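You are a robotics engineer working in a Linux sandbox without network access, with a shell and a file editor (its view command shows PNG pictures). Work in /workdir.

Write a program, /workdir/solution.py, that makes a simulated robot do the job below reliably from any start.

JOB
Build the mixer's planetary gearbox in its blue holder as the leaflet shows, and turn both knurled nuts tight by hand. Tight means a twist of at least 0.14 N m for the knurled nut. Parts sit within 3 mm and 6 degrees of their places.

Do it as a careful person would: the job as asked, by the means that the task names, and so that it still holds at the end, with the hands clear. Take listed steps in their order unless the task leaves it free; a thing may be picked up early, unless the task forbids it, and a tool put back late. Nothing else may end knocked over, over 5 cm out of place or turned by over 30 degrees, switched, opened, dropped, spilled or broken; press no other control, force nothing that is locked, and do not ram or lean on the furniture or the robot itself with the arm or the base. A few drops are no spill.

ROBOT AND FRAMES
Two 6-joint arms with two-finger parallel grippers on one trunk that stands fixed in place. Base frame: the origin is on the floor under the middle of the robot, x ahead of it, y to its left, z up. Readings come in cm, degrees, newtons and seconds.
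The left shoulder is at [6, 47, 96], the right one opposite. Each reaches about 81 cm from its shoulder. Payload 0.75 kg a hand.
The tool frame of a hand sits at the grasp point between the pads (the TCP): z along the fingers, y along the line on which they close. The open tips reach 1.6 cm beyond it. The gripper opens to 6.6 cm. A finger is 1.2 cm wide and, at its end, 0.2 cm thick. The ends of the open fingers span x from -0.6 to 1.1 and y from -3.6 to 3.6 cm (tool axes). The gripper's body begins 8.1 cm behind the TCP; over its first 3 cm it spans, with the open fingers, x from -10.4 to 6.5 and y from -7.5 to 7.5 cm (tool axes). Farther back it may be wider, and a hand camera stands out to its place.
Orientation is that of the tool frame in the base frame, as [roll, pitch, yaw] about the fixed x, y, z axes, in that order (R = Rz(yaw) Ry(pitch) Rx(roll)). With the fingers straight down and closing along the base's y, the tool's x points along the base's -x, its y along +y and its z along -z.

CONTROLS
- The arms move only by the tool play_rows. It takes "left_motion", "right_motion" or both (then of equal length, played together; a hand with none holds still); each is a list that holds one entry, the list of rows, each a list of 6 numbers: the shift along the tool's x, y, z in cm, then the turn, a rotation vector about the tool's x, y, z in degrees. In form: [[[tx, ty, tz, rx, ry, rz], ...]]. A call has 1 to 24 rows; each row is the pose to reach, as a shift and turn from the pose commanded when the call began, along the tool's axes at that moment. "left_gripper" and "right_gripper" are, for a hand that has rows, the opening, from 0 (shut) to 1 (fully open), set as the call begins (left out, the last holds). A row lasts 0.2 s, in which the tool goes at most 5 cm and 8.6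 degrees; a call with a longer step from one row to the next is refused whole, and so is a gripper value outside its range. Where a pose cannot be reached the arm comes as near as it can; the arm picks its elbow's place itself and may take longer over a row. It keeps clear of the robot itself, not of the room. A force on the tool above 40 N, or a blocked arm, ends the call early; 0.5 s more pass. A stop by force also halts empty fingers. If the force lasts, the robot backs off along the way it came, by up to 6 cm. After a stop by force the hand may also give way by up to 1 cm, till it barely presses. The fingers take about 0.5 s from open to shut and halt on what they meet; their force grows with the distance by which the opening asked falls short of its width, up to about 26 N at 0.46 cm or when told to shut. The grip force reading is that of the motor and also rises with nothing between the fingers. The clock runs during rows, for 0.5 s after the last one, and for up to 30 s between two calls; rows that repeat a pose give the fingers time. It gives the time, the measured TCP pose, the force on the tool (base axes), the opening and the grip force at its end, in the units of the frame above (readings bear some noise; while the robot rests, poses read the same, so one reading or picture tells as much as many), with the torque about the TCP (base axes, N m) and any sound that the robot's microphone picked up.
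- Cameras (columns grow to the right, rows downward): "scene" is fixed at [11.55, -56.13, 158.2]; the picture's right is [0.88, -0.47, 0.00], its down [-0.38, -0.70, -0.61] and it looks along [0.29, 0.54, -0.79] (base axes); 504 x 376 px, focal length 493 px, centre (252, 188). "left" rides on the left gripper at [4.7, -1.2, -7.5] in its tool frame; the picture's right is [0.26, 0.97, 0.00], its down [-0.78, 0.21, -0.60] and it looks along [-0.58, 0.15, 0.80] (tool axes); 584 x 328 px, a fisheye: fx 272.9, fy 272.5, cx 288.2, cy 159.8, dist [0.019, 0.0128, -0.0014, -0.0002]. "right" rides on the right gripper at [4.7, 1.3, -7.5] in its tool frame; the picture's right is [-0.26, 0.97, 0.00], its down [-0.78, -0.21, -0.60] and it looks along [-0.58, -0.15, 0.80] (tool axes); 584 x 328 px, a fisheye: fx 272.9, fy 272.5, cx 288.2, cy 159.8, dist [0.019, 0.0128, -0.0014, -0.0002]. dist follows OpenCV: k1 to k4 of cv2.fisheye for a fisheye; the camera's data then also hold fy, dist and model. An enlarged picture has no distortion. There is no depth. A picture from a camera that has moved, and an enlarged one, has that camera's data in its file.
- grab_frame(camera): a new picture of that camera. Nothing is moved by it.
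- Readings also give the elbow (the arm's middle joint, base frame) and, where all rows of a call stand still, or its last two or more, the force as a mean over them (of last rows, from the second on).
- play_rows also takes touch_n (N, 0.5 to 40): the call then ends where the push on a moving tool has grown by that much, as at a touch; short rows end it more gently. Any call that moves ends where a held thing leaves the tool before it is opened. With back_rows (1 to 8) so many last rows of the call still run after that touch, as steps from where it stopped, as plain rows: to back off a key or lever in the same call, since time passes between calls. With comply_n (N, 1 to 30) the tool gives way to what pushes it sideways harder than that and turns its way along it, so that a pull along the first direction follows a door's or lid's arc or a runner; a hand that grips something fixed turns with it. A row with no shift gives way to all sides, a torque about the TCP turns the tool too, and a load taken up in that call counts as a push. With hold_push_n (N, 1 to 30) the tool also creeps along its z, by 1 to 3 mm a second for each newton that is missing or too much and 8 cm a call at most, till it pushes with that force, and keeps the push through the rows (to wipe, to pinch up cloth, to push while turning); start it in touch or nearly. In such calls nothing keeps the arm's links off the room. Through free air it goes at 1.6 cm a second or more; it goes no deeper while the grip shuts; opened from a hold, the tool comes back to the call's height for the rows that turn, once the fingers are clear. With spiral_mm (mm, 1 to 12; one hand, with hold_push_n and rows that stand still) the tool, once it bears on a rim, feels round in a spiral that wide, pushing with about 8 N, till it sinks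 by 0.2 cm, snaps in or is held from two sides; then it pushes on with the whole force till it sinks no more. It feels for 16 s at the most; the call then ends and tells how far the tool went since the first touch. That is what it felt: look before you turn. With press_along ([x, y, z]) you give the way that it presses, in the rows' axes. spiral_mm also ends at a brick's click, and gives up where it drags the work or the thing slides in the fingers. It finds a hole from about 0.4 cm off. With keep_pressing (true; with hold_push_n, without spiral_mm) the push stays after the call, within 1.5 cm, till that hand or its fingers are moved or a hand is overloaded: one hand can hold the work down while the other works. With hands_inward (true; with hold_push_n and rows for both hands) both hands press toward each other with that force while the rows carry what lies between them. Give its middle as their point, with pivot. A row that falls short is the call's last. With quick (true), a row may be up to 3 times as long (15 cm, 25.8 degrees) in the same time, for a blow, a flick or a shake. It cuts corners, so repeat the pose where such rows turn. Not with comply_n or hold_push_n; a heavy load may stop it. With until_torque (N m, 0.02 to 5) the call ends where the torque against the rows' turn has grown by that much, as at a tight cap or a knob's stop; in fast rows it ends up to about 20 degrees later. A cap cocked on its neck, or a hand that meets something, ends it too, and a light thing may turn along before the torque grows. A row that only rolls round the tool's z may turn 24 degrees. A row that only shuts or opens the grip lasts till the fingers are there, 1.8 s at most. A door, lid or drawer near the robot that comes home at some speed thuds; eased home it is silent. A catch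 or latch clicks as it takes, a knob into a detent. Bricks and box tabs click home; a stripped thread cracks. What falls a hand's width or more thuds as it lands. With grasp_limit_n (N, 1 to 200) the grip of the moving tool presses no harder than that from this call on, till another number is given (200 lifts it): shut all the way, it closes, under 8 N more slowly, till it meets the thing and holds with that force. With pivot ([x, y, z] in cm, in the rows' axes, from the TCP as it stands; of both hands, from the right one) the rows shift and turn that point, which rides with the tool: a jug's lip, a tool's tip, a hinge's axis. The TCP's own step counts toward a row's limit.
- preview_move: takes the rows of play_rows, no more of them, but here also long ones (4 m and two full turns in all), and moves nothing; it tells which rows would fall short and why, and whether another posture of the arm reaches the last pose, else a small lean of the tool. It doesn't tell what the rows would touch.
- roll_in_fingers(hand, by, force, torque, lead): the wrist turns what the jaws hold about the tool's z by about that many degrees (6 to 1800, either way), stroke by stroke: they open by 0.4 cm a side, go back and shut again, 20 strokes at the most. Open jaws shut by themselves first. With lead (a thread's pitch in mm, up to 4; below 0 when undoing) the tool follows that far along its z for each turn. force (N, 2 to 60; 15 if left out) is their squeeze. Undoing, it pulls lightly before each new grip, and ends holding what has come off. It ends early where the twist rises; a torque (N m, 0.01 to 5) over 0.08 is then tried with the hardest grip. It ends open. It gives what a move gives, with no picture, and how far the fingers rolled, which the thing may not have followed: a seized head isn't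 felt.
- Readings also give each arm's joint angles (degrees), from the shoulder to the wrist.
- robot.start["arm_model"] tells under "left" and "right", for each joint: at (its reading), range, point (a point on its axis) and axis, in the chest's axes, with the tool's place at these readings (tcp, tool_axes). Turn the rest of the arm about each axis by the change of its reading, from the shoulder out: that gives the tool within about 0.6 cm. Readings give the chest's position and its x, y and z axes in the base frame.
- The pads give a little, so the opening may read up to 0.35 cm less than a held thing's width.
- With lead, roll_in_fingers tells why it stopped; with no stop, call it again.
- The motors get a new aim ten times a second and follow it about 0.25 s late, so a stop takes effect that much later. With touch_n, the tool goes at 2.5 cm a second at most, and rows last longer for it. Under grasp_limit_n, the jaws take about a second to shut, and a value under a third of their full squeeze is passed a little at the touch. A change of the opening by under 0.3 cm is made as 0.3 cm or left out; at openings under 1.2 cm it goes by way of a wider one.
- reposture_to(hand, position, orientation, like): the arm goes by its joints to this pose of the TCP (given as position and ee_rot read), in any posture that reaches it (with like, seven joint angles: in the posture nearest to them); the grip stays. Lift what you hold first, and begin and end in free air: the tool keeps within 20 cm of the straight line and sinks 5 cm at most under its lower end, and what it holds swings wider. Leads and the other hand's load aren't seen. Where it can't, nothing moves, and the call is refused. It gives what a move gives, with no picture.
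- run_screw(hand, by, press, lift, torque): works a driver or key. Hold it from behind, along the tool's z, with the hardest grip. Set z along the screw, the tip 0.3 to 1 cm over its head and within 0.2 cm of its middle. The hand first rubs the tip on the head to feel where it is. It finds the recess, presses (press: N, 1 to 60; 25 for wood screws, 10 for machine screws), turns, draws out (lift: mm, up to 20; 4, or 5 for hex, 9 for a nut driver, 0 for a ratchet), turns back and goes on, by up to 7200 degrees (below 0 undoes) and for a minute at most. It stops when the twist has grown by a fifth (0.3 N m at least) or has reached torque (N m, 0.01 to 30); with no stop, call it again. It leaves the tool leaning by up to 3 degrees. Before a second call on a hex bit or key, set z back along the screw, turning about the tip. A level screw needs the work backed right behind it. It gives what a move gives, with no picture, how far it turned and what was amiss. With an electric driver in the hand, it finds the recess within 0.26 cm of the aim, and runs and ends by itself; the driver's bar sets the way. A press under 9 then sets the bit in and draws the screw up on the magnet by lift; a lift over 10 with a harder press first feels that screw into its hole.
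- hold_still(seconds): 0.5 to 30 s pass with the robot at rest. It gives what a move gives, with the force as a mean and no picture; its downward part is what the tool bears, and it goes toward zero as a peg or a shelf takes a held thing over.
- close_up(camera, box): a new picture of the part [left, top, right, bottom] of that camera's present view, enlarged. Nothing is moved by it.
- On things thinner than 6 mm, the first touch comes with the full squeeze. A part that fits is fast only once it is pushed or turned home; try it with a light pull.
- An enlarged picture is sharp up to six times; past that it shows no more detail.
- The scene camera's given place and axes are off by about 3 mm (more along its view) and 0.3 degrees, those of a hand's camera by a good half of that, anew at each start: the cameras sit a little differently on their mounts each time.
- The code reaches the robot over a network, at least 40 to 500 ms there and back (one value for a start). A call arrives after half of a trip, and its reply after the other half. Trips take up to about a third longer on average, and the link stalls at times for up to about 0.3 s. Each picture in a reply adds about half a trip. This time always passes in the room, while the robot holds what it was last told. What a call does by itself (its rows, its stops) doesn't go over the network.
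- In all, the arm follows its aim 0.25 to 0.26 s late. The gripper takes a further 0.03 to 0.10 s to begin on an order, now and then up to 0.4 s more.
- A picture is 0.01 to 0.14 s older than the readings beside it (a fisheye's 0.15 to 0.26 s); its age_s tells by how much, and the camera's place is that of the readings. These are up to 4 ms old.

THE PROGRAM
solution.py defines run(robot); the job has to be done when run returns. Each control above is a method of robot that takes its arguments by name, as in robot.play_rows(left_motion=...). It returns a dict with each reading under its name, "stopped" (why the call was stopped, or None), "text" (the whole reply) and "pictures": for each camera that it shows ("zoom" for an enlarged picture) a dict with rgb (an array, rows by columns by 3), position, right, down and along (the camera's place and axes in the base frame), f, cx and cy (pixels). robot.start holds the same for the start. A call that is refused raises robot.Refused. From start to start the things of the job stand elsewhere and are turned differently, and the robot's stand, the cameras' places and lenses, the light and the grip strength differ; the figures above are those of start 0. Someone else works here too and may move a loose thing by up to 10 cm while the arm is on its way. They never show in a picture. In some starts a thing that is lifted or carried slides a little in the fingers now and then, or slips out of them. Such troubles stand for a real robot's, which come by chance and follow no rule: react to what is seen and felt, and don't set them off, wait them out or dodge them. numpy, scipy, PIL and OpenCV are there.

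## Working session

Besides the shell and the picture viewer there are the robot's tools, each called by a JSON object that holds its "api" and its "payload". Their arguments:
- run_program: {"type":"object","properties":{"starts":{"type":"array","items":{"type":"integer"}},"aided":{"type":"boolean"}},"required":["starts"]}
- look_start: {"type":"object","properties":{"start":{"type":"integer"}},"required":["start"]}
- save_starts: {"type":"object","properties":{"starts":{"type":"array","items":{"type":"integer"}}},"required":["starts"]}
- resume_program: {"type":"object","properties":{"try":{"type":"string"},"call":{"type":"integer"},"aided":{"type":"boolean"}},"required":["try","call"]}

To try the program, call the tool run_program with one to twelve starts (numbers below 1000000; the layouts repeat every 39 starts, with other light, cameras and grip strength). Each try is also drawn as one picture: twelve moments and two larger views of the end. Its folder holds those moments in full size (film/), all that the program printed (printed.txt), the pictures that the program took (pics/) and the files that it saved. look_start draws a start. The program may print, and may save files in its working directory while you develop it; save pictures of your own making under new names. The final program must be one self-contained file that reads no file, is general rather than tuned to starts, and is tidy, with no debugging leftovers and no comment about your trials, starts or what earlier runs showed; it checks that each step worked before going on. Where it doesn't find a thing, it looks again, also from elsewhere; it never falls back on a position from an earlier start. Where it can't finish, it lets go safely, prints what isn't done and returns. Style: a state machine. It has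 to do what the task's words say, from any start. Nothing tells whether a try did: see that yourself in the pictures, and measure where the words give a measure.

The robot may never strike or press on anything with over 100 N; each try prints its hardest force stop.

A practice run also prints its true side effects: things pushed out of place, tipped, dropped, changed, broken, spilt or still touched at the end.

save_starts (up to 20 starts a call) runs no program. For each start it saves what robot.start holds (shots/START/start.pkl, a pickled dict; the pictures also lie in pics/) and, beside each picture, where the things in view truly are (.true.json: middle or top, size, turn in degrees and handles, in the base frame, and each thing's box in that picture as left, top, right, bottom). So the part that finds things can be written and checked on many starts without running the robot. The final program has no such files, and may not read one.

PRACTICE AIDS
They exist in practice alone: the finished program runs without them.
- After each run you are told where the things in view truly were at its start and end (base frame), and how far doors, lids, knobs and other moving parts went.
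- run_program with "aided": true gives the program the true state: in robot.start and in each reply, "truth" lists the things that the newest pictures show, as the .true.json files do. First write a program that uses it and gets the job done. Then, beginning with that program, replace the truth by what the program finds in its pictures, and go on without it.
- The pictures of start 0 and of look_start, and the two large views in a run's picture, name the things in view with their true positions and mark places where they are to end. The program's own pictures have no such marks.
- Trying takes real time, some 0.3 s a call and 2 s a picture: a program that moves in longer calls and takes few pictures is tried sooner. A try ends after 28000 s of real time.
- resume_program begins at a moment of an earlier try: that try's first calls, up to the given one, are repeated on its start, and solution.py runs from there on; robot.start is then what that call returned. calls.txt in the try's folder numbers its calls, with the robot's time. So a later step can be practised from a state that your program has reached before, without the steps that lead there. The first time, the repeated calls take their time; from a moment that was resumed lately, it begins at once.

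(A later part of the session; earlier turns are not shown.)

{"api": "run_program", "payload": {"starts": [46,118,119,120,121,122,127,129], "aided": true}}

```text
start 46: the program ran to its end; ended at 2412 s after 1450 calls; force stops 0; side effects: none; picture: runs/051_start46/film.png
truly, at the start (base frame, cm): gearbox housing middle [43.9, 15.0, 77.8], turned 10.0 degrees; large ball bearing middle [53.7, 10.7, 74.4], turned -61.0 degrees; output carrier middle [41.1, 6.2, 77.0], turned -39.0 degrees; black planet carrier middle [56.3, -18.3, 77.3], turned -90.0 degrees; motor pinion middle [43.8, -13.3, 75.9], turned -168.0 degrees; steel planet gear middle [35.9, -10.2, 74.6], turned 97.0 degrees; steel planet gear middle [36.1, -20.0, 74.6], turned -72.0 degrees; steel planet gear middle [32.0, -14.9, 74.6], turned -32.0 degrees; steel planet gear middle [50.0, -31.9, 74.6], turned -121.0 degrees; bronze planet gear middle [41.2, -5.8, 74.5], turned -23.0 degrees; bronze planet gear middle [39.8, -1.6, 74.5], turned -66.0 degrees; bronze planet gear middle [45.0, -9.1, 74.5], turned 65.0 degrees; tall black ring gear middle [37.6, 28.7, 75.0], turned -27.0 degrees; short bronze ring gear middle [46.8, 28.1, 74.7], turned -91.0 degrees; gearbox end cover middle [56.4, 28.2, 74.8], turned 127.0 degrees; small ball bearing middle [41.0, -26.1, 74.4], turned -2.0 degrees
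truly, at the end (base frame, cm): gearbox housing middle [50.1, 0.6, 80.2], turned 88.0 degrees; large ball bearing middle [50.1, 0.6, 78.5], turned -38.0 degrees; output carrier middle [50.1, 0.6, 77.8], turned 59.0 degrees; black planet carrier middle [50.1, 0.6, 80.9], turned -27.0 degrees; motor pinion middle [50.1, 0.6, 83.3], turned -58.0 degrees; steel planet gear middle [49.3, -0.7, 80.3], turned 128.0 degrees; steel planet gear middle [48.8, 1.4, 80.3], turned 157.0 degrees; steel planet gear middle [51.3, -0.1, 80.3], turned -141.0 degrees; steel planet gear middle [50.8, 1.9, 80.3], turned 138.0 degrees; bronze planet gear middle [50.0, 2.1, 81.9], turned -31.0 degrees; bronze planet gear middle [48.8, -0.2, 81.9], turned -48.0 degrees; bronze planet gear middle [51.4, 0.0, 81.9], turned 72.0 degrees; tall black ring gear middle [50.1, 0.6, 80.0], turned 88.0 degrees; short bronze ring gear middle [50.1, 0.6, 81.7], turned 87.0 degrees; gearbox end cover middle [50.1, 0.6, 83.2], turned 87.0 degrees; small ball bearing middle [50.1, 0.6, 83.7], turned -161.0 degrees
built 18 []
real 2660 s, cpu 203 s, calls 1450

start 118: the program ran to its end; ended at 2437 s after 1431 calls; force stops 0; side effects: none; picture: runs/051_start118/film.png
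truly, at the start (base frame, cm): gearbox housing middle [35.1, 2.9, 77.8], turned -102.0 degrees; large ball bearing middle [44.6, 24.9, 74.4], turned -133.0 degrees; output carrier middle [37.1, -40.6, 77.0], turned 153.0 degrees; black planet carrier middle [48.2, -28.5, 77.3], turned -90.0 degrees; motor pinion middle [51.2, -4.5, 75.9], turned 167.0 degrees; steel planet gear middle [29.9, -7.3, 74.6], turned -117.0 degrees; steel planet gear middle [36.8, -24.3, 74.6], turned 77.0 degrees; steel planet gear middle [39.8, -32.7, 74.6], turned -87.0 degrees; steel planet gear middle [26.6, -16.4, 74.6], turned -68.0 degrees; bronze planet gear middle [36.6, -7.6, 74.5], turned 61.0 degrees; bronze planet gear middle [34.7, -11.9, 74.5], turned -2.0 degrees; bronze planet gear middle [43.7, -13.8, 74.5], turned 20.0 degrees; tall black ring gear middle [32.6, 23.1, 75.0], turned -164.0 degrees; short bronze ring gear middle [40.2, 13.7, 74.7], turned -173.0 degrees; gearbox end cover middle [53.7, 24.8, 74.8], turned 125.0 degrees; small ball bearing middle [58.0, -35.4, 74.4], turned 52.0 degrees
truly, at the end (base frame, cm): gearbox housing middle [45.1, -4.5, 80.2], turned -92.0 degrees; large ball bearing middle [45.1, -4.5, 78.5], turned -25.0 degrees; motor pinion middle [45.1, -4.4, 83.3], turned 139.0 degrees; steel planet gear middle [45.7, -5.9, 80.3], turned 131.0 degrees; steel planet gear middle [46.4, -3.9, 80.3], turned -35.0 degrees; steel planet gear middle [43.7, -5.1, 80.3], turned -50.0 degrees; steel planet gear middle [44.4, -3.2, 80.3], turned -175.0 degrees; bronze planet gear middle [44.1, -5.5, 81.9], turned -141.0 degrees; bronze planet gear middle [46.5, -4.8, 81.9], turned 178.0 degrees; bronze planet gear middle [44.6, -3.0, 81.9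], turned 68.0 degrees; tall black ring gear middle [45.1, -4.4, 80.0], turned -92.0 degrees; short bronze ring gear middle [45.1, -4.4, 81.7], turned -92.0 degrees; gearbox end cover middle [45.1, -4.4, 83.2], turned 88.0 degrees; small ball bearing middle [45.1, -4.4, 83.7], turned 141.0 degrees; knurled nut middle [45.0, -7.9, 84.2], turned -115.0 degrees; knurled nut middle [45.2, -1.1, 84.2], turned 147.0 degrees
built 18 []
real 2644 s, cpu 229 s, calls 1431

start 119: the program ran to its end; ended at 2377 s after 1309 calls; force stops 0; side effects: none; picture: runs/051_start119/film.png
truly, at the start (base frame, cm): gearbox housing middle [33.2, 3.2, 77.8], turned -26.0 degrees; large ball bearing middle [29.2, 11.4, 74.4], turned -5.0 degrees; output carrier middle [40.3, -39.1, 77.0], turned -105.0 degrees; black planet carrier middle [50.7, -20.8, 77.3], turned -91.0 degrees; motor pinion middle [32.6, -14.4, 75.9], turned 102.0 degrees; steel planet gear middle [29.4, -12.3, 74.6], turned 110.0 degrees; steel planet gear middle [32.7, -17.9, 74.6], turned 177.0 degrees; steel planet gear middle [33.7, -29.1, 74.6], turned -140.0 degrees; steel planet gear middle [45.1, -30.5, 74.6], turned 0.0 degrees; bronze planet gear middle [38.4, -4.5, 74.5], turned -172.0 degrees; bronze planet gear middle [31.8, -6.4, 74.5], turned 99.0 degrees; bronze planet gear middle [44.9, -18.7, 74.5], turned 14.0 degrees; tall black ring gear middle [35.6, 29.0, 75.0], turned -100.0 degrees; short bronze ring gear middle [38.1, 16.5, 74.7], turned -124.0 degrees; gearbox end cover middle [59.2, 29.8, 74.8], turned -164.0 degrees; small ball bearing middle [61.1, -27.5, 74.4], turned 13.0 degrees
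truly, at the end (base frame, cm): gearbox housing middle [45.1, 0.5, 80.2], turned 88.0 degrees; large ball bearing middle [45.1, 0.5, 78.5], turned 103.0 degrees; output carrier middle [45.1, 0.5, 77.8], turned -100.0 degrees; black planet carrier middle [45.1, 0.4, 80.9], turned -24.0 degrees; motor pinion middle [45.1, 0.4, 83.3], turned -56.0 degrees; steel planet gear middle [46.5, 0.2, 80.3], turned -85.0 degrees; steel planet gear middle [44.8, -1.0, 80.3], turned 130.0 degrees; steel planet gear middle [43.6, 0.7, 80.3], turned 90.0 degrees; steel planet gear middle [45.3, 1.9, 80.3], turned 141.0 degrees; bronze planet gear middle [43.9, -0.5, 81.9], turned -78.0 degrees; bronze planet gear middle [44.9, 1.9, 81.9], turned 114.0 degrees; bronze planet gear middle [46.5, -0.2, 81.9], turned 63.0 degrees; tall black ring gear middle [45.1, 0.5, 80.0], turned 87.0 degrees; short bronze ring gear middle [45.1, 0.5, 81.7], turned 87.0 degrees; gearbox end cover middle [45.1, 0.5, 83.2], turned 87.0 degrees; small ball bearing middle [45.1, 0.5, 83.7], turned 21.0 degrees
built 18 []
real 2507 s, cpu 209 s, calls 1309

start 120: the program ran to its end; ended at 2906 s after 1733 calls; force stops 0; side effects: none; picture: runs/051_start120/film.png
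truly, at the start (base frame, cm): gearbox housing middle [40.9, 34.7, 77.8], turned 89.0 degrees; large ball bearing middle [40.5, 24.4, 74.4], turned -5.0 degrees; output carrier middle [39.6, -23.3, 77.0], turned -163.0 degrees; black planet carrier middle [54.9, -8.8, 77.3], turned -88.0 degrees; motor pinion middle [37.6, 11.6, 76.8], turned 41.0 degrees; steel planet gear middle [33.3, 0.0, 74.6], turned -71.0 degrees; steel planet gear middle [36.7, 7.9, 74.6], turned -83.0 degrees; steel planet gear middle [44.9, -21.8, 74.6], turned 159.0 degrees; steel planet gear middle [36.2, -16.3, 74.6], turned -98.0 degrees; bronze planet gear middle [37.4, 11.6, 74.5], turned -123.0 degrees; bronze planet gear middle [44.8, -0.6, 74.5], turned 16.0 degrees; bronze planet gear middle [41.0, -8.2, 74.5], turned -99.0 degrees; tall black ring gear middle [49.5, 39.2, 75.0], turned -99.0 degrees; short bronze ring gear middle [53.0, 27.1, 74.7], turned 166.0 degrees; gearbox end cover middle [60.8, 38.0, 74.8], turned -94.0 degrees; small ball bearing middle [40.8, 2.4, 74.4], turned -18.0 degrees
truly, at the end (base frame, cm): gearbox housing middle [50.1, 10.5, 80.2], turned 88.0 degrees; motor pinion middle [50.1, 10.5, 83.3], turned 92.0 degrees; tall black ring gear middle [50.1, 10.5, 80.0], turned 87.0 degrees; short bronze ring gear middle [50.1, 10.5, 81.7], turned 87.0 degrees; gearbox end cover middle [50.1, 10.5, 83.2], turned -93.0 degrees; small ball bearing middle [50.1, 10.5, 83.7], turned -41.0 degrees; knurled nut middle [50.0, 7.1, 84.2], turned -167.0 degrees; knurled nut middle [50.2, 13.9, 84.2], turned 78.0 degrees; orange ring middle [30.6, 58.5, 74.7], turned -90.0 degrees; black end plate middle [38.1, -38.0, 74.6], turned -90.0 degrees; cracked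 buffer ring middle [41.6, 58.5, 74.7], turned -90.0 degrees; motor cylinder middle [47.1, -37.5, 76.0], turned -90.0 degrees; vane rack middle [46.6, -64.0, 74.9], turned -90.0 degrees; hammer nose barrel middle [41.6, 70.0, 80.4], turned -90.0 degrees; slotted rotor middle [51.4, -64.0, 78.3], turned -90.0 degrees; yellow scrap tray middle [52.1, 58.0, 75.5], turned -90.0 degrees
built 18 []
real 3007 s, cpu 366 s, calls 1733

start 121: the program ran to its end; ended at 3367 s after 1656 calls; force stops 0; side effects: none; picture: runs/051_start121/film.png
truly, at the start (base frame, cm): gearbox housing middle [33.7, 19.0, 77.8], turned 77.0 degrees; large ball bearing middle [28.4, 6.8, 74.4], turned -169.0 degrees; output carrier middle [44.3, 18.2, 77.0], turned -174.0 degrees; black planet carrier middle [49.3, -17.0, 77.3], turned -91.0 degrees; motor pinion middle [30.7, 1.1, 76.8], turned 9.0 degrees; steel planet gear middle [37.2, 6.7, 74.6], turned -60.0 degrees; steel planet gear middle [40.8, -20.1, 74.6], turned 179.0 degrees; steel planet gear middle [31.1, -14.3, 74.6], turned 3.0 degrees; steel planet gear middle [32.8, -20.7, 74.6], turned -71.0 degrees; bronze planet gear middle [34.6, 10.8, 74.5], turned 16.0 degrees; bronze planet gear middle [30.5, 1.5, 74.5], turned 89.0 degrees; bronze planet gear middle [38.7, -14.2, 74.5], turned -81.0 degrees; tall black ring gear middle [31.4, 31.9, 75.0], turned 130.0 degrees; short bronze ring gear middle [45.7, 28.5, 74.7], turned -85.0 degrees; gearbox end cover middle [57.5, 37.3, 74.8], turned 164.0 degrees; small ball bearing middle [57.6, -17.9, 74.4], turned 179.0 degrees
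truly, at the end (base frame, cm): gearbox housing middle [45.1, 5.6, 80.2], turned -91.0 degrees; black planet carrier middle [45.0, 5.5, 80.9], turned 50.0 degrees; motor pinion middle [45.1, 5.6, 83.3], turned 107.0 degrees; steel planet gear middle [45.2, 7.1, 80.3], turned -106.0 degrees; steel planet gear middle [43.6, 5.7, 80.3], turned -146.0 degrees; steel planet gear middle [46.5, 5.4, 80.3], turned 174.0 degrees; bronze planet gear middle [46.0, 6.7, 81.9], turned 82.0 degrees; bronze planet gear middle [45.5, 4.1, 81.9], turned -178.0 degrees; bronze planet gear middle [43.6, 5.8, 81.9], turned 131.0 degrees; tall black ring gear middle [45.1, 5.6, 80.0], turned -91.0 degrees; short bronze ring gear middle [45.1, 5.6, 81.7], turned 89.0 degrees; gearbox end cover middle [45.1, 5.6, 83.2], turned 89.0 degrees; small ball bearing middle [45.1, 5.6, 83.7], turned -128.0 degrees; knurled nut middle [45.0, 2.2, 84.2], turned -62.0 degrees; knurled nut middle [45.1, 9.0, 84.2], turned -93.0 degrees; black end plate middle [33.1, -43.0, 74.6], turned -90.0 degrees
built 18 []
real 3556 s, cpu 486 s, calls 1656

start 122: the program ran to its end; ended at 3429 s after 1961 calls; force stops 1, the hardest at 40 N; side effects: none; picture: runs/051_start122/film.png
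truly, at the start (base frame, cm): gearbox housing middle [31.9, 18.1, 77.8], turned 27.0 degrees; large ball bearing middle [36.6, 3.5, 74.4], turned 107.0 degrees; output carrier middle [45.5, -3.8, 77.6], turned 40.0 degrees; black planet carrier middle [49.4, -19.1, 77.3], turned -92.0 degrees; motor pinion middle [30.6, -12.4, 75.9], turned 76.0 degrees; steel planet gear middle [39.2, -16.5, 74.6], turned -114.0 degrees; steel planet gear middle [33.9, -22.1, 74.6], turned 5.0 degrees; steel planet gear middle [26.8, -17.9, 74.6], turned 8.0 degrees; steel planet gear middle [28.6, -24.3, 74.6], turned 60.0 degrees; bronze planet gear middle [32.0, 1.3, 74.5], turned 12.0 degrees; bronze planet gear middle [39.4, -11.2, 74.5], turned -102.0 degrees; bronze planet gear middle [34.5, -15.7, 74.5], turned -39.0 degrees; tall black ring gear middle [36.1, 31.6, 75.0], turned -62.0 degrees; short bronze ring gear middle [46.2, 14.8, 74.7], turned 83.0 degrees; gearbox end cover middle [55.7, 27.5, 74.8], turned -5.0 degrees; small ball bearing middle [29.9, -31.9, 74.4], turned -80.0 degrees
truly, at the end (base frame, cm): gearbox housing middle [45.1, 0.6, 80.2], turned 88.0 degrees; motor pinion middle [45.1, 0.5, 83.3], turned -172.0 degrees; tall black ring gear middle [45.1, 0.5, 80.0], turned 87.0 degrees; short bronze ring gear middle [45.1, 0.5, 81.7], turned 87.0 degrees; gearbox end cover middle [45.1, 0.5, 83.2], turned -93.0 degrees; small ball bearing middle [45.1, 0.5, 83.7], turned 169.0 degrees; knurled nut middle [45.0, -2.8, 84.2], turned -123.0 degrees; knurled nut middle [45.2, 3.9, 84.2], turned -103.0 degrees; black end plate middle [33.1, -48.0, 74.6], turned -90.0 degrees; orange ring middle [25.6, 48.5, 74.7], turned -90.0 degrees; cracked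 buffer ring middle [36.6, 48.5, 74.7], turned -90.0 degrees; hammer nose barrel middle [36.6, 60.0, 80.4], turned -90.0 degrees; motor cylinder middle [42.1, -47.5, 76.0], turned -90.0 degrees; yellow scrap tray middle [47.1, 48.0, 75.5], turned -90.0 degrees; bronze end plate middle [50.9, -47.5, 74.6], turned -90.0 degrees; bronze stop ring middle [25.6, 71.5, 74.4], turned -90.0 degrees
built 18 []
real 3821 s, cpu 323 s, calls 1961

start 127: the program ran to its end; ended at 1160 s after 561 calls; force stops 0; side effects: none; picture: runs/051_start127/film.png
truly, at the start (base frame, cm): gearbox housing middle [39.7, 8.3, 77.8], turned -90.0 degrees; large ball bearing middle [40.6, -2.3, 74.4], turned 86.0 degrees; output carrier middle [55.4, 10.6, 77.0], turned 0.0 degrees; black planet carrier middle [60.5, -21.8, 77.3], turned -87.0 degrees; motor pinion middle [44.3, -6.1, 75.9], turned -168.0 degrees; steel planet gear middle [40.1, -11.5, 74.6], turned 136.0 degrees; steel planet gear middle [38.5, -16.7, 74.6], turned 98.0 degrees; steel planet gear middle [40.4, -31.5, 74.6], turned -113.0 degrees; steel planet gear middle [43.5, -38.1, 74.6], turned 154.0 degrees; bronze planet gear middle [48.4, -9.1, 74.5], turned -159.0 degrees; bronze planet gear middle [53.8, -19.2, 74.5], turned -86.0 degrees; bronze planet gear middle [55.1, -26.2, 74.5], turned -93.0 degrees; tall black ring gear middle [41.5, 21.1, 75.0], turned 33.0 degrees; short bronze ring gear middle [52.2, 23.9, 74.7], turned -74.0 degrees; gearbox end cover middle [69.8, 23.6, 74.8], turned -119.0 degrees; small ball bearing middle [45.3, -15.9, 74.4], turned 37.0 degrees
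truly, at the end (base frame, cm): gearbox housing middle [55.1, -4.4, 80.2], turned -89.0 degrees; large ball bearing middle [55.1, -4.4, 78.6], turned 167.0 degrees; output carrier middle [57.5, 23.4, 75.6], turned 18.0 degrees; black planet carrier middle [48.3, -49.7, 75.6], turned -4.0 degrees; motor pinion middle [52.1, 8.0, 75.9], turned -119.0 degrees; steel planet gear middle [44.2, -6.4, 74.6], turned -75.0 degrees; steel planet gear middle [38.5, -16.7, 74.6], turned 98.0 degrees; steel planet gear middle [40.4, -31.5, 74.6], turned -113.0 degrees; steel planet gear middle [43.5, -38.1, 74.6], turned 154.0 degrees; bronze planet gear middle [45.0, 0.4, 74.5], turned -70.0 degrees; bronze planet gear middle [52.0, -20.5, 74.5], turned -115.0 degrees; bronze planet gear middle [55.8, -26.3, 74.5], turned -93.0 degrees; tall black ring gear middle [41.5, 21.1, 75.0], turned 33.0 degrees; short bronze ring gear middle [52.2, 23.9, 74.7], turned -74.0 degrees; gearbox end cover middle [69.8, 23.6, 74.8], turned -119.0 degrees; small ball bearing middle [47.7, -14.8, 74.4], turned 127.0 degrees
built 2 []
real 1298 s, cpu 402 s, calls 561

start 129: the program ran to its end; ended at 2349 s after 1363 calls; force stops 0; side effects: none; picture: runs/051_start129/film.png
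truly, at the start (base frame, cm): gearbox housing middle [36.1, 11.7, 77.8], turned -115.0 degrees; large ball bearing middle [28.0, 12.4, 74.4], turned 34.0 degrees; output carrier middle [39.9, -27.6, 77.0], turned -53.0 degrees; black planet carrier middle [49.6, -18.8, 77.3], turned -90.0 degrees; motor pinion middle [33.8, -17.7, 75.9], turned -142.0 degrees; steel planet gear middle [37.4, -21.0, 74.6], turned -165.0 degrees; steel planet gear middle [28.1, -10.2, 74.6], turned 73.0 degrees; steel planet gear middle [30.4, -21.4, 74.6], turned -84.0 degrees; steel planet gear middle [32.3, -30.0, 74.6], turned -70.0 degrees; bronze planet gear middle [43.6, -10.1, 74.5], turned -159.0 degrees; bronze planet gear middle [38.5, -10.3, 74.5], turned -142.0 degrees; bronze planet gear middle [33.0, -9.7, 74.5], turned -96.0 degrees; tall black ring gear middle [32.0, 25.7, 75.0], turned 40.0 degrees; short bronze ring gear middle [54.6, 24.2, 74.7], turned 8.0 degrees; gearbox end cover middle [45.7, 33.8, 74.8], turned -93.0 degrees; small ball bearing middle [34.7, -0.1, 74.4], turned 29.0 degrees
truly, at the end (base frame, cm): gearbox housing middle [45.1, 0.5, 80.2], turned 88.0 degrees; output carrier middle [45.1, 0.6, 77.8], turned -167.0 degrees; black planet carrier middle [45.0, 0.6, 80.9], turned 75.0 degrees; motor pinion middle [45.0, 0.6, 83.3], turned -28.0 degrees; steel planet gear middle [45.4, -0.9, 80.3], turned 78.0 degrees; steel planet gear middle [46.5, 0.9, 80.3], turned 86.0 degrees; steel planet gear middle [43.6, 0.2, 80.3], turned 87.0 degrees; steel planet gear middle [44.7, 2.0, 80.3], turned 141.0 degrees; bronze planet gear middle [43.6, 0.2, 81.9], turned 108.0 degrees; bronze planet gear middle [46.1, -0.5, 81.9], turned 95.0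 degrees; bronze planet gear middle [45.4, 2.0, 81.9], turned -111.0 degrees; tall black ring gear middle [45.1, 0.5, 80.0], turned 88.0 degrees; short bronze ring gear middle [45.1, 0.5, 81.7], turned -92.0 degrees; gearbox end cover middle [45.1, 0.5, 83.2], turned 88.0 degrees; small ball bearing middle [45.1, 0.5, 83.7], turned 80.0 degrees; knurled nut middle [45.2, 3.9, 84.2], turned 162.0 degrees
built 18 []
real 2549 s, cpu 176 s, calls 1363
```

```bash
cd /workdir; for s in 127 122 121 120 46 118 119 129; do echo "=== $s"; grep -a "^[a-z_]*: \|ASIDE\|BAD\|caught\|Not done\|not to be\|SAB\|tight" runs/051_start$s/notes.txt | grep -av "head pan" | cut -c1-135; done
```

```text
=== 127
87: SAB [('knurled nut', 90), ('steel planet', 90), ('black planet carrier', 45)]
87: SAB knurled nut 90 False
87: SAB steel planet 90 False
87: SAB black planet carrier 45 True
87: == black planet carrier right -35 150 180 1.08 ASIDE [ 61.44 -20.67  77.3 ] 0.00
set_down: stopped in row 8 (right hand): the held thing left the tool; the commanded pose is now the measured one
pick: the output carrier is not where it was
304: == bronze planet right -15 160 250 0.36 ASIDE [49.25 -8.14 74.45] 0.00
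344: == motor pinion left -25 150 200 0.66 ASIDE [45.03 -5.24 75.9 ] 0.00
383: == knurled nut right -35 170 220 1.58 ASIDE [ 55.5  -12.58  74.95] 0.00
433: == small bearing right -10 0 90 0.26 ASIDE [ 46.16 -15.04  74.35] 0.00
468: == steel planet right -10 0 150 0.26 ASIDE [ 40.87 -10.65  74.6 ] 0.00
517: == bronze planet right -10 130 100 0.26 ASIDE [ 54.76 -18.18  74.45] 0.00
choose: there is no way to bring the output carrier to its place
Not done: output carrier, steel planet, steel planet, steel planet, steel planet, tall black ring gear, black planet carrier, bronze pl
=== 122
112: SAB [('knurled nut', 90), ('knurled nut', 180), ('motor pinion', 90)]
112: SAB knurled nut 90 True
112: == knurled nut right 50 80 0 4.99 ASIDE [ 37.88 -23.92  74.95] 0.00
157: SAB knurled nut 180 True
157: == knurled nut right -130 180 90 8.09 ASIDE [35.08 -5.03 74.98] 93.19
set_down: the knurled nut is not where it was
230: SAB motor pinion 90 True
230: == motor pinion right -50 280 180 3.54 ASIDE [ 30.7  -12.36  75.9 ] 0.00
set_down: the motor pinion is not where it was
293: == output carrier right -10 180 0 0.26 ASIDE [45.64 -3.73 77.6 ] 0.00
insert: the motor pinion does not go in
set_down: the motor pinion is not where it was
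1586: tight 0.02 [0.07 0.12 0.08 0.09 0.09 0.09 0.08 0.07 0.07 0.09 0.1  0.1  0.1  0.08 0.11 0.11 0.12 0.09 0.12 0.17]
1590: == knurled nut left 140 0 0 7.56 ASIDE [39.51 13.24 74.99] 177.65
pick: stopped in row 2 (left hand): the force on the tool passed its limit at 40 N (the readings are from after the stop); the commande
1624: == knurled nut right 140 310 0 7.65 ASIDE [39.5  13.19 74.98] 178.34
set_down: the knurled nut is not where it was
1956: tight 0.01 [0.1  0.12 0.09 0.08 0.07 0.07 0.08 0.13 0.08 0.1  0.11 0.13 0.09 0.14 0.14 0.13 0.14 0.12 0.2  0.17]
The gearbox is built and its nuts are tight.
=== 121
178: SAB [('knurled nut', 90), ('knurled nut', 180), ('motor pinion', 90)]
178: SAB knurled nut 90 True
178: == knurled nut right -45 130 180 4.26 ASIDE [ 43.83 -14.93  74.95] 0.00
set_down: the knurled nut is not where it was
228: SAB knurled nut 180 False
228: SAB motor pinion 90 True
228: == motor pinion left -50 50 180 3.54 ASIDE [31.5   1.32 76.8 ] 0.00
pick: stopped in row 6 (left hand): the held thing left the tool; the commanded pose is now the measured one
1427: tight 0.01 [0.14 0.21 0.28 0.2  0.32 0.22 0.25]
1651: tight -0.05 [0.12 0.09 0.09 0.15 0.23 0.32 0.32]
The gearbox is built and its nuts are tight.
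=== 120
88: SAB [('knurled nut', 75), ('motor pinion', 90), ('bronze planet', 90)]
88: SAB knurled nut 75 True
88: == knurled nut right -40 160 180 2.60 ASIDE [49.   -7.15 74.95] 0.00
set_down: the knurled nut is not where it was
144: SAB motor pinion 90 True
144: == motor pinion left -50 30 180 3.54 ASIDE [37.7  11.94 76.8 ] 0.00
set_down: the motor pinion is not where it was
194: SAB bronze planet 90 True
194: == bronze planet right 50 130 0 4.82 ASIDE [41.25 -7.61 74.45] 0.00
set_down: the bronze planet is not where it was
   TRUTH [49.9, 12.0, 81.9] [81.4, 82.3] tilt 180 seat z 81.48 BAD
778: == motor pinion left -105 180 180 4.14 ASIDE [36.8  18.66 74.52] 94.58
pick: the motor pinion is not where it was
846: == motor pinion left 90 0 0 4.17 ASIDE [36.97 18.57 74.81] 103.99
pick: the motor pinion is not where it was
913: == motor pinion left 75 0 0 5.09 ASIDE [36.94 18.65 74.65] 98.44
1341: tight 0.03 [0.14 0.21 0.18 0.17 0.17 0.14 0.13]
pick: stopped in row 6 (right hand): the held thing left the tool; the commanded pose is now the measured one
1423: == knurled nut right -130 180 180 7.07 ASIDE [ 51.97 -14.73  75.02] 175.40
1728: tight 0.00 [0.07 0.11 0.24 0.16 0.19 0.16 0.11]
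The gearbox is built and its nuts are tight.
=== 46
98: SAB [('black planet carrier', 45), ('knurled nut', 90), ('knurled nut', 180)]
98: SAB black planet carrier 45 True
98: == black planet carrier right 10 0 0 1.08 ASIDE [ 55.98 -17.83  77.3 ] 0.00
139: SAB knurled nut 90 True
139: == knurled nut right -45 260 180 6.30 ASIDE [50.18 -8.49 74.95] 0.00
set_down: the knurled nut is not where it was
199: SAB knurled nut 180 False
   TRUTH [50.1, 0.5, 79.0] [78.0, 80.1] tilt 17 seat z 78.10 BAD
1172: tight 0.01 [0.08 0.12 0.15 0.18 0.15 0.09 0.09]
1445: tight 0.04 [0.1  0.13 0.11 0.11 0.11 0.13 0.15 0.13 0.06 0.12 0.13 0.14 0.12 0.15 0.13 0.18]
The gearbox is built and its nuts are tight.
=== 118
89: SAB [('knurled nut', 90), ('steel planet', 90), ('black planet carrier', 45)]
89: SAB knurled nut 90 True
89: == knurled nut right 50 340 0 4.80 ASIDE [ 48.08 -14.52  74.95] 0.00
134: SAB steel planet 90 True
134: == steel planet right 50 270 0 3.87 ASIDE [ 40.52 -32.34  74.6 ] 0.00
set_down: the steel planet is not where it was
192: SAB black planet carrier 45 True
192: == black planet carrier right 10 0 0 1.08 ASIDE [ 48.98 -27.94  77.3 ] 0.00
234: == motor pinion right -20 190 270 0.41 ASIDE [51.51 -4.04 75.9 ] 0.00
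pick: the steel planet is not where it was
   TRUTH [43.8, -5.0, 80.3] [79.7, 80.9] tilt 180 seat z 79.65 BAD
1219: tight 0.01 [0.07 0.11 0.17 0.11 0.13 0.21 0.17]
1426: tight -0.03 [0.09 0.07 0.16 0.23 0.21 0.24 0.29]
The gearbox is built and its nuts are tight.
=== 119
83: SAB [('black planet carrier', 45), ('knurled nut', 90), ('knurled nut', 180)]
83: SAB black planet carrier 45 True
83: == black planet carrier right 10 0 0 1.08 ASIDE [ 51.16 -19.98  77.3 ] 0.00
130: SAB knurled nut 90 True
130: == knurled nut right 50 0 0 3.87 ASIDE [43.09 -7.51 74.95] 0.00
175: SAB knurled nut 180 False
pick: stopped in row 7 (right hand): the held thing left the tool; the commanded pose is now the measured one
pick: the steel planet is not where it was
1109: tight 0.01 [0.21 0.14 0.14 0.18 0.17 0.16 0.16]
1304: tight 0.01 [0.12 0.12 0.13 0.21 0.22 0.18 0.18]
The gearbox is built and its nuts are tight.
=== 129
85: SAB [('knurled nut', 75), ('motor pinion', 90), ('bronze planet', 90)]
85: SAB knurled nut 75 False
85: SAB motor pinion 90 True
85: == motor pinion right -50 100 180 3.54 ASIDE [ 34.   -17.68  75.9 ] 0.00
set_down: the motor pinion is not where it was
148: SAB bronze planet 90 True
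148: == bronze planet left -45 150 180 8.09 ASIDE [ 43.74 -10.3   74.45] 0.00
set_down: the bronze planet is not where it was
   TRUTH [43.7, 0.0, 81.9] [81.4, 82.3] tilt 180 seat z 81.48 BAD
1147: tight 0.00 [0.07 0.12 0.13 0.16 0.14 0.11 0.13 0.12 0.1  0.07 0.08 0.1  0.07 0.08 0.12 0.07 0.1  0.12 0.07 0.11]
1358: tight -0.01 [0.07 0.09 0.18 0.27 0.25 0.2  0.24]
The gearbox is built and its nuts are tight.
```

```bash
cd /workdir; ls; wc -l src/*; cat mk; ls runs | tail -20
```

```text
__pycache__
dev
mk
pics
runs
sheet
shots
solution.py
src
start0
tile.py
v
   122 src/a_geom.py
   138 src/b_shape.py
   280 src/c_view.py
   199 src/d_parts.py
   287 src/e_arm.py
   398 src/f_world.py
   171 src/g_see.py
   164 src/g_sort.py
   658 src/h_job.py
  2417 total
#!/bin/sh
# mk [dev modules]   (R=run:call resumes from that checkpoint)
cd /workdir; (for f in src/*.py; do cat $f; printf '\n\n'; done; for f in "$@"; do cat dev/$f.py; done
if [ -n "$R" ]; then python3 - <<P
import glob,base64
r,c='$R'.split(':'); f=glob.glob('runs/%s*/state_%04d.pkl'%(r,int(c)))[0]
print('RESUME=%r'%base64.b64encode(open(f,'rb').read()))
P
fi; [ -n "$U" ] && echo "UPTO=$U") > solution.py; python3 -m py_compile solution.py
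047_start91
047_start96
048_start117
048_start172
048_start46
048_start84
048_start87
048_start92
048_start93
048_start95
049_start92
050_start95
051_start118
051_start119
051_start120
051_start121
051_start122
051_start127
051_start129
051_start46
```

```bash
cd /workdir; grep -n "output carrier" runs/051_start127/notes.txt | cut -c1-220 | head -40; cat runs/051_start127/printed.txt | tail -20 | cut -c1-200
```

```text
7:47:   ident 5.2 black planet carrier:0/0.90/2.70 output carrier:0/0.26/0.00 motor pinion:0/0.21/0.00
14:49:   ident 4.3 end cover:0/0.45/0.00 output carrier:0/0.39/0.00 steel planet:0/0.32/0.00
17:50:   ident 5.0 black planet carrier:0/0.96/2.67 tall black ring gear:0/0.38/0.00 output carrier:0/0.32/0.00
40:70:   ident 6.9 black planet carrier:0/0.22/0.00 housing:0/0.19/0.00 output carrier:0/0.18/0.00
47:75:   ident 5.2 output carrier:0/0.75/2.00 steel planet:0/0.35/0.00 motor pinion:0/0.27/0.00
51:77:   ident 3.8 motor pinion:0/0.32/0.00 steel planet:0/0.19/0.00 output carrier:0/0.14/0.00
156:152:   ident 5.3 output carrier:0/0.75/1.97 steel planet:0/0.36/0.00 motor pinion:0/0.32/0.00
219:183:   ident 3.1 motor pinion:0/0.14/0.00 output carrier:1/0.12/0.00
265:205:   ident 5.7 output carrier:0/0.74/2.12 steel planet:0/0.23/0.00 motor pinion:1/0.22/0.00
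342:291: == output carrier left -40 90 120 1.98  [55.86 11.6  77.  ] 0.00
343:294: locate output carrier 0.05 [ 1.    1.67 -0.52  0.03  0.03 -0.94]
344:pick: the output carrier is not where it was
345:298: lacking ['output carrier']
347:301:   ident 7.4 tall black ring gear:0/0.80/0.00 black planet carrier:0/0.44/0.00 output carrier:0/0.41/0.00
348:301:   ident 4.3 output carrier:90/0.28/0.00 output carrier:70/0.24/0.00 tall black ring gear:0/0.23/0.00
351:302:   ident 4.2 output carrier:76/0.51/0.00 output carrier:88/0.47/0.00 output carrier:88/0.35/0.00
352:302:   ident 6.0 output carrier:69/0.38/0.00 motor pinion:0/0.34/0.00 steel planet:0/0.30/0.00
357:303:   ident 4.8 output carrier:124/0.47/0.33 output carrier:89/0.45/0.00 output carrier:74/0.35/0.00
362:304:   ident 5.6 end cover:1/0.67/0.00 output carrier:171/0.39/0.00 output carrier:172/0.39/0.00
411:choose: there is no way to bring the output carrier to its place
412:Not done: output carrier, steel planet, steel planet, steel planet, steel planet, tall black ring gear, black planet carrier, bronze planet, bronze planet, bronze planet, short bronze ring gear, motor pinion, end cov
built 2 []
real 1298 s, cpu 402 s, calls 561
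```

```bash
cd /workdir; sed -n 335,412p runs/051_start127/notes.txt | cut -c1-200
```

```text
286: grip 0.77 [ 0.   -0.    0.    0.02 -0.   -0.  ]
286: seen [ 0.01  0.   -0.52  0.7  -1.26  0.67] over entry -0.38
291: gearbox 0.69 565 [ 0.06  0.06 -0.03 -0.17  1.22  0.11]
291: turned housing 196.65 [ 0.   -0.   -0.   -0.    0.    0.06]
291: placed 0.88 [-0.02  0.01  0.    0.04  0.07  0.  ]
   TRUTH [55.0, -4.5, 78.6] [78.1, 79.0] tilt 0 seat z 78.10 
291: T 2 820
291: == output carrier left -40 90 120 1.98  [55.86 11.6  77.  ] 0.00
294: locate output carrier 0.05 [ 1.    1.67 -0.52  0.03  0.03 -0.94]
pick: the output carrier is not where it was
298: lacking ['output carrier']
301:   ident 9.0 short bronze ring gear:1/0.78/2.17 tall black ring gear:2/0.72/0.00 end cover:1/0.45/0.00
301:   ident 7.4 tall black ring gear:0/0.80/0.00 black planet carrier:0/0.44/0.00 output carrier:0/0.41/0.00
301:   ident 4.3 output carrier:90/0.28/0.00 output carrier:70/0.24/0.00 tall black ring gear:0/0.23/0.00
301:   ident 1.9 knurled nut:0/0.24/0.00
302:    stands 0.41 0.62
302:   ident 4.2 output carrier:76/0.51/0.00 output carrier:88/0.47/0.00 output carrier:88/0.35/0.00
302:   ident 6.0 output carrier:69/0.38/0.00 motor pinion:0/0.34/0.00 steel planet:0/0.30/0.00
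302:   ident 0.9 motor pinion:0/0.23/0.00
302:   ident 0.9 motor pinion:0/0.30/0.00
302:   ident 2.1 steel planet:0/0.29/0.00
303:    stands 0.40 0.62
303:   ident 4.8 output carrier:124/0.47/0.33 output carrier:89/0.45/0.00 output carrier:74/0.35/0.00
303:   ident 0.9 motor pinion:0/0.23/0.00
303:   ident 0.9
303:   ident 1.9 steel planet:0/0.27/0.00
303:   ident 1.1 motor pinion:0/0.17/0.00
304:   ident 5.6 end cover:1/0.67/0.00 output carrier:171/0.39/0.00 output carrier:172/0.39/0.00
304: == bronze planet right -15 160 250 0.36 ASIDE [49.25 -8.14 74.45] 0.00
308: locate bronze planet 0.80 [-0.04 -0.07  0.12 -0.07 -0.11 19.97]
311: locate bronze planet 0.77 [ 0.02 -0.03  0.04 -0.18 -0.26 -0.11]
317: opening 1.62 [ 0.1   0.06  0.26 -0.39 -0.47  0.07]
320: grip 0.79 [ 0.09 -0.03 -0.   -0.02 -0.03 -0.16]
324: grip 0.75 [ 0.   -0.    0.    0.03 -0.01 -0.06]
338: set down 1.17/2 1.22/1 1.04/2 0.82/2 0.69/1 0.69/2 0.68/2 0.33/1 0.25/2 0.04/2 0.02/2 -0.02/6 -0.02/7
344: locate bronze planet 0.82 [-0.13  0.09  0.2  -0.05  0.04  0.04]
344: == motor pinion left -25 150 200 0.66 ASIDE [45.03 -5.24 75.9 ] 0.00
349: locate motor pinion 0.67 [ 0.   -0.1   0.02  0.09 -0.12  0.76]
352: locate motor pinion 0.70 [ 0.02  0.01  0.06  0.01 -0.16  1.09]
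359: opening 0.65 [-0.03  0.06 -0.05  0.03 -0.4   0.07]
362: grip 0.74 [ 0.03 -0.05  0.   -0.03  0.05 -0.47]
364: grip 0.71 [-0.    0.    0.   -0.04  0.04 -0.26]
377: set down 1.19/2 0.98/2 1.00/2 0.82/2 0.52/1 0.43/3 0.21/2 0.11/2 -0.04/2 -0.07/4 -0.08/6
383: locate motor pinion 0.76 [-0.1   0.15  0.01  0.28  0.18 -0.96]
383: == knurled nut right -35 170 220 1.58 ASIDE [ 55.5  -12.58  74.95] 0.00
388: locate knurled nut 0.85 [-0.07 -0.08 -0.06  0.02 -0.45  0.05]
391: locate knurled nut 0.83 [ 0.11  0.01  0.06  0.2  -0.4  -0.44]
408: opening 1.87 [-0.02 -0.17 -0.21  0.22 -0.57  1.23]
411: grip 0.84 [ 0.02  0.    0.01  0.01 -0.    2.11]
413: grip 0.81 [-0.   -0.01  0.01  0.01 -0.02 -0.01]
427: set down 1.09/3 1.01/2 0.89/3 0.95/2 0.72/2 0.25/2 0.01/2 -0.09/3 -0.09/5 -0.08/3 -0.08/7 -0.09/6 -0.08/8
433: locate knurled nut 0.77 [-0.09  0.2  -0.16  0.44 -0.25  0.11]
433: == small bearing right -10 0 90 0.26 ASIDE [ 46.16 -15.04  74.35] 0.00
436: locate small bearing 0.78 [-0.05 -0.11 -0.15  0.05  0.36 -0.  ]
439: locate small bearing 0.60 [-0.    0.   -0.03 -0.07 -0.7   0.  ]
445: opening 2.09 [ 0.06 -0.   -0.03 -0.44 -1.08  0.24]
448: grip 0.53 [ 0.02 -0.01 -0.03 -0.09 -0.08 -0.  ]
451: grip 0.61 [ 0.    0.01 -0.02  0.06 -0.05 -0.  ]
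462: set down 1.27/2 1.18/2 0.87/2 0.68/2 0.56/3 0.38/2 0.20/2 0.07/2 -0.10/5 -0.10/7
468: locate small bearing 0.71 [ 0.03  0.18 -0.33 -0.48  0.18 -0.  ]
468: == steel planet right -10 0 150 0.26 ASIDE [ 40.87 -10.65  74.6 ] 0.00
470: locate steel planet 0.83 [-0.07 -0.11 -0.2   0.26  0.52 -0.02]
473: locate steel planet 0.77 [-0.01  0.    0.01 -0.16 -0.16 19.98]
494: opening 1.62 [-0.03  0.01 -0.2   0.04 -0.96 -0.28]
497: grip 0.74 [ 0.06  0.    0.01 -0.02  0.03  0.01]
500: grip 0.76 [ 0.    0.    0.    0.01 -0.04 -0.01]
511: set down 1.17/1 1.10/2 0.91/1 0.73/2 0.69/2 0.40/2 0.24/2 0.06/1 -0.01/4 -0.02/5
517: locate steel planet 0.80 [-0.08  0.12  0.17 -0.06 -0.11  0.16]
517: == bronze planet right -10 130 100 0.26 ASIDE [ 54.76 -18.18  74.45] 0.00
519: locate bronze planet 0.81 [-0.08 -0.09  0.12 -0.18 -0.05  0.01]
522: locate bronze planet 0.81 [ 0.05 -0.02  0.07 -0.21 -0.12  0.01]
534: opening 1.62 [ 0.01 -0.13 -0.05  0.59  0.37 -0.11]
537: grip 0.79 [ 0.07 -0.08  0.02 -0.02 -0.05  0.81]
539: grip 0.78 [ 0.   -0.    0.01 -0.03 -0.02  0.02]
550: set down 1.20/2 1.07/2 0.98/3 0.77/3 0.74/3 0.36/2 0.07/3 0.07/4 0.07/7
556: locate bronze planet 0.84 [ 0.    0.11  0.19 -0.08  0.01 -0.06]
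choose: there is no way to bring the output carrier to its place
Not done: output carrier, steel planet, steel planet, steel planet, steel planet, tall black ring gear, black planet carrier, bronze planet, bronze planet, bronze planet, short bronze ring gear, motor
```

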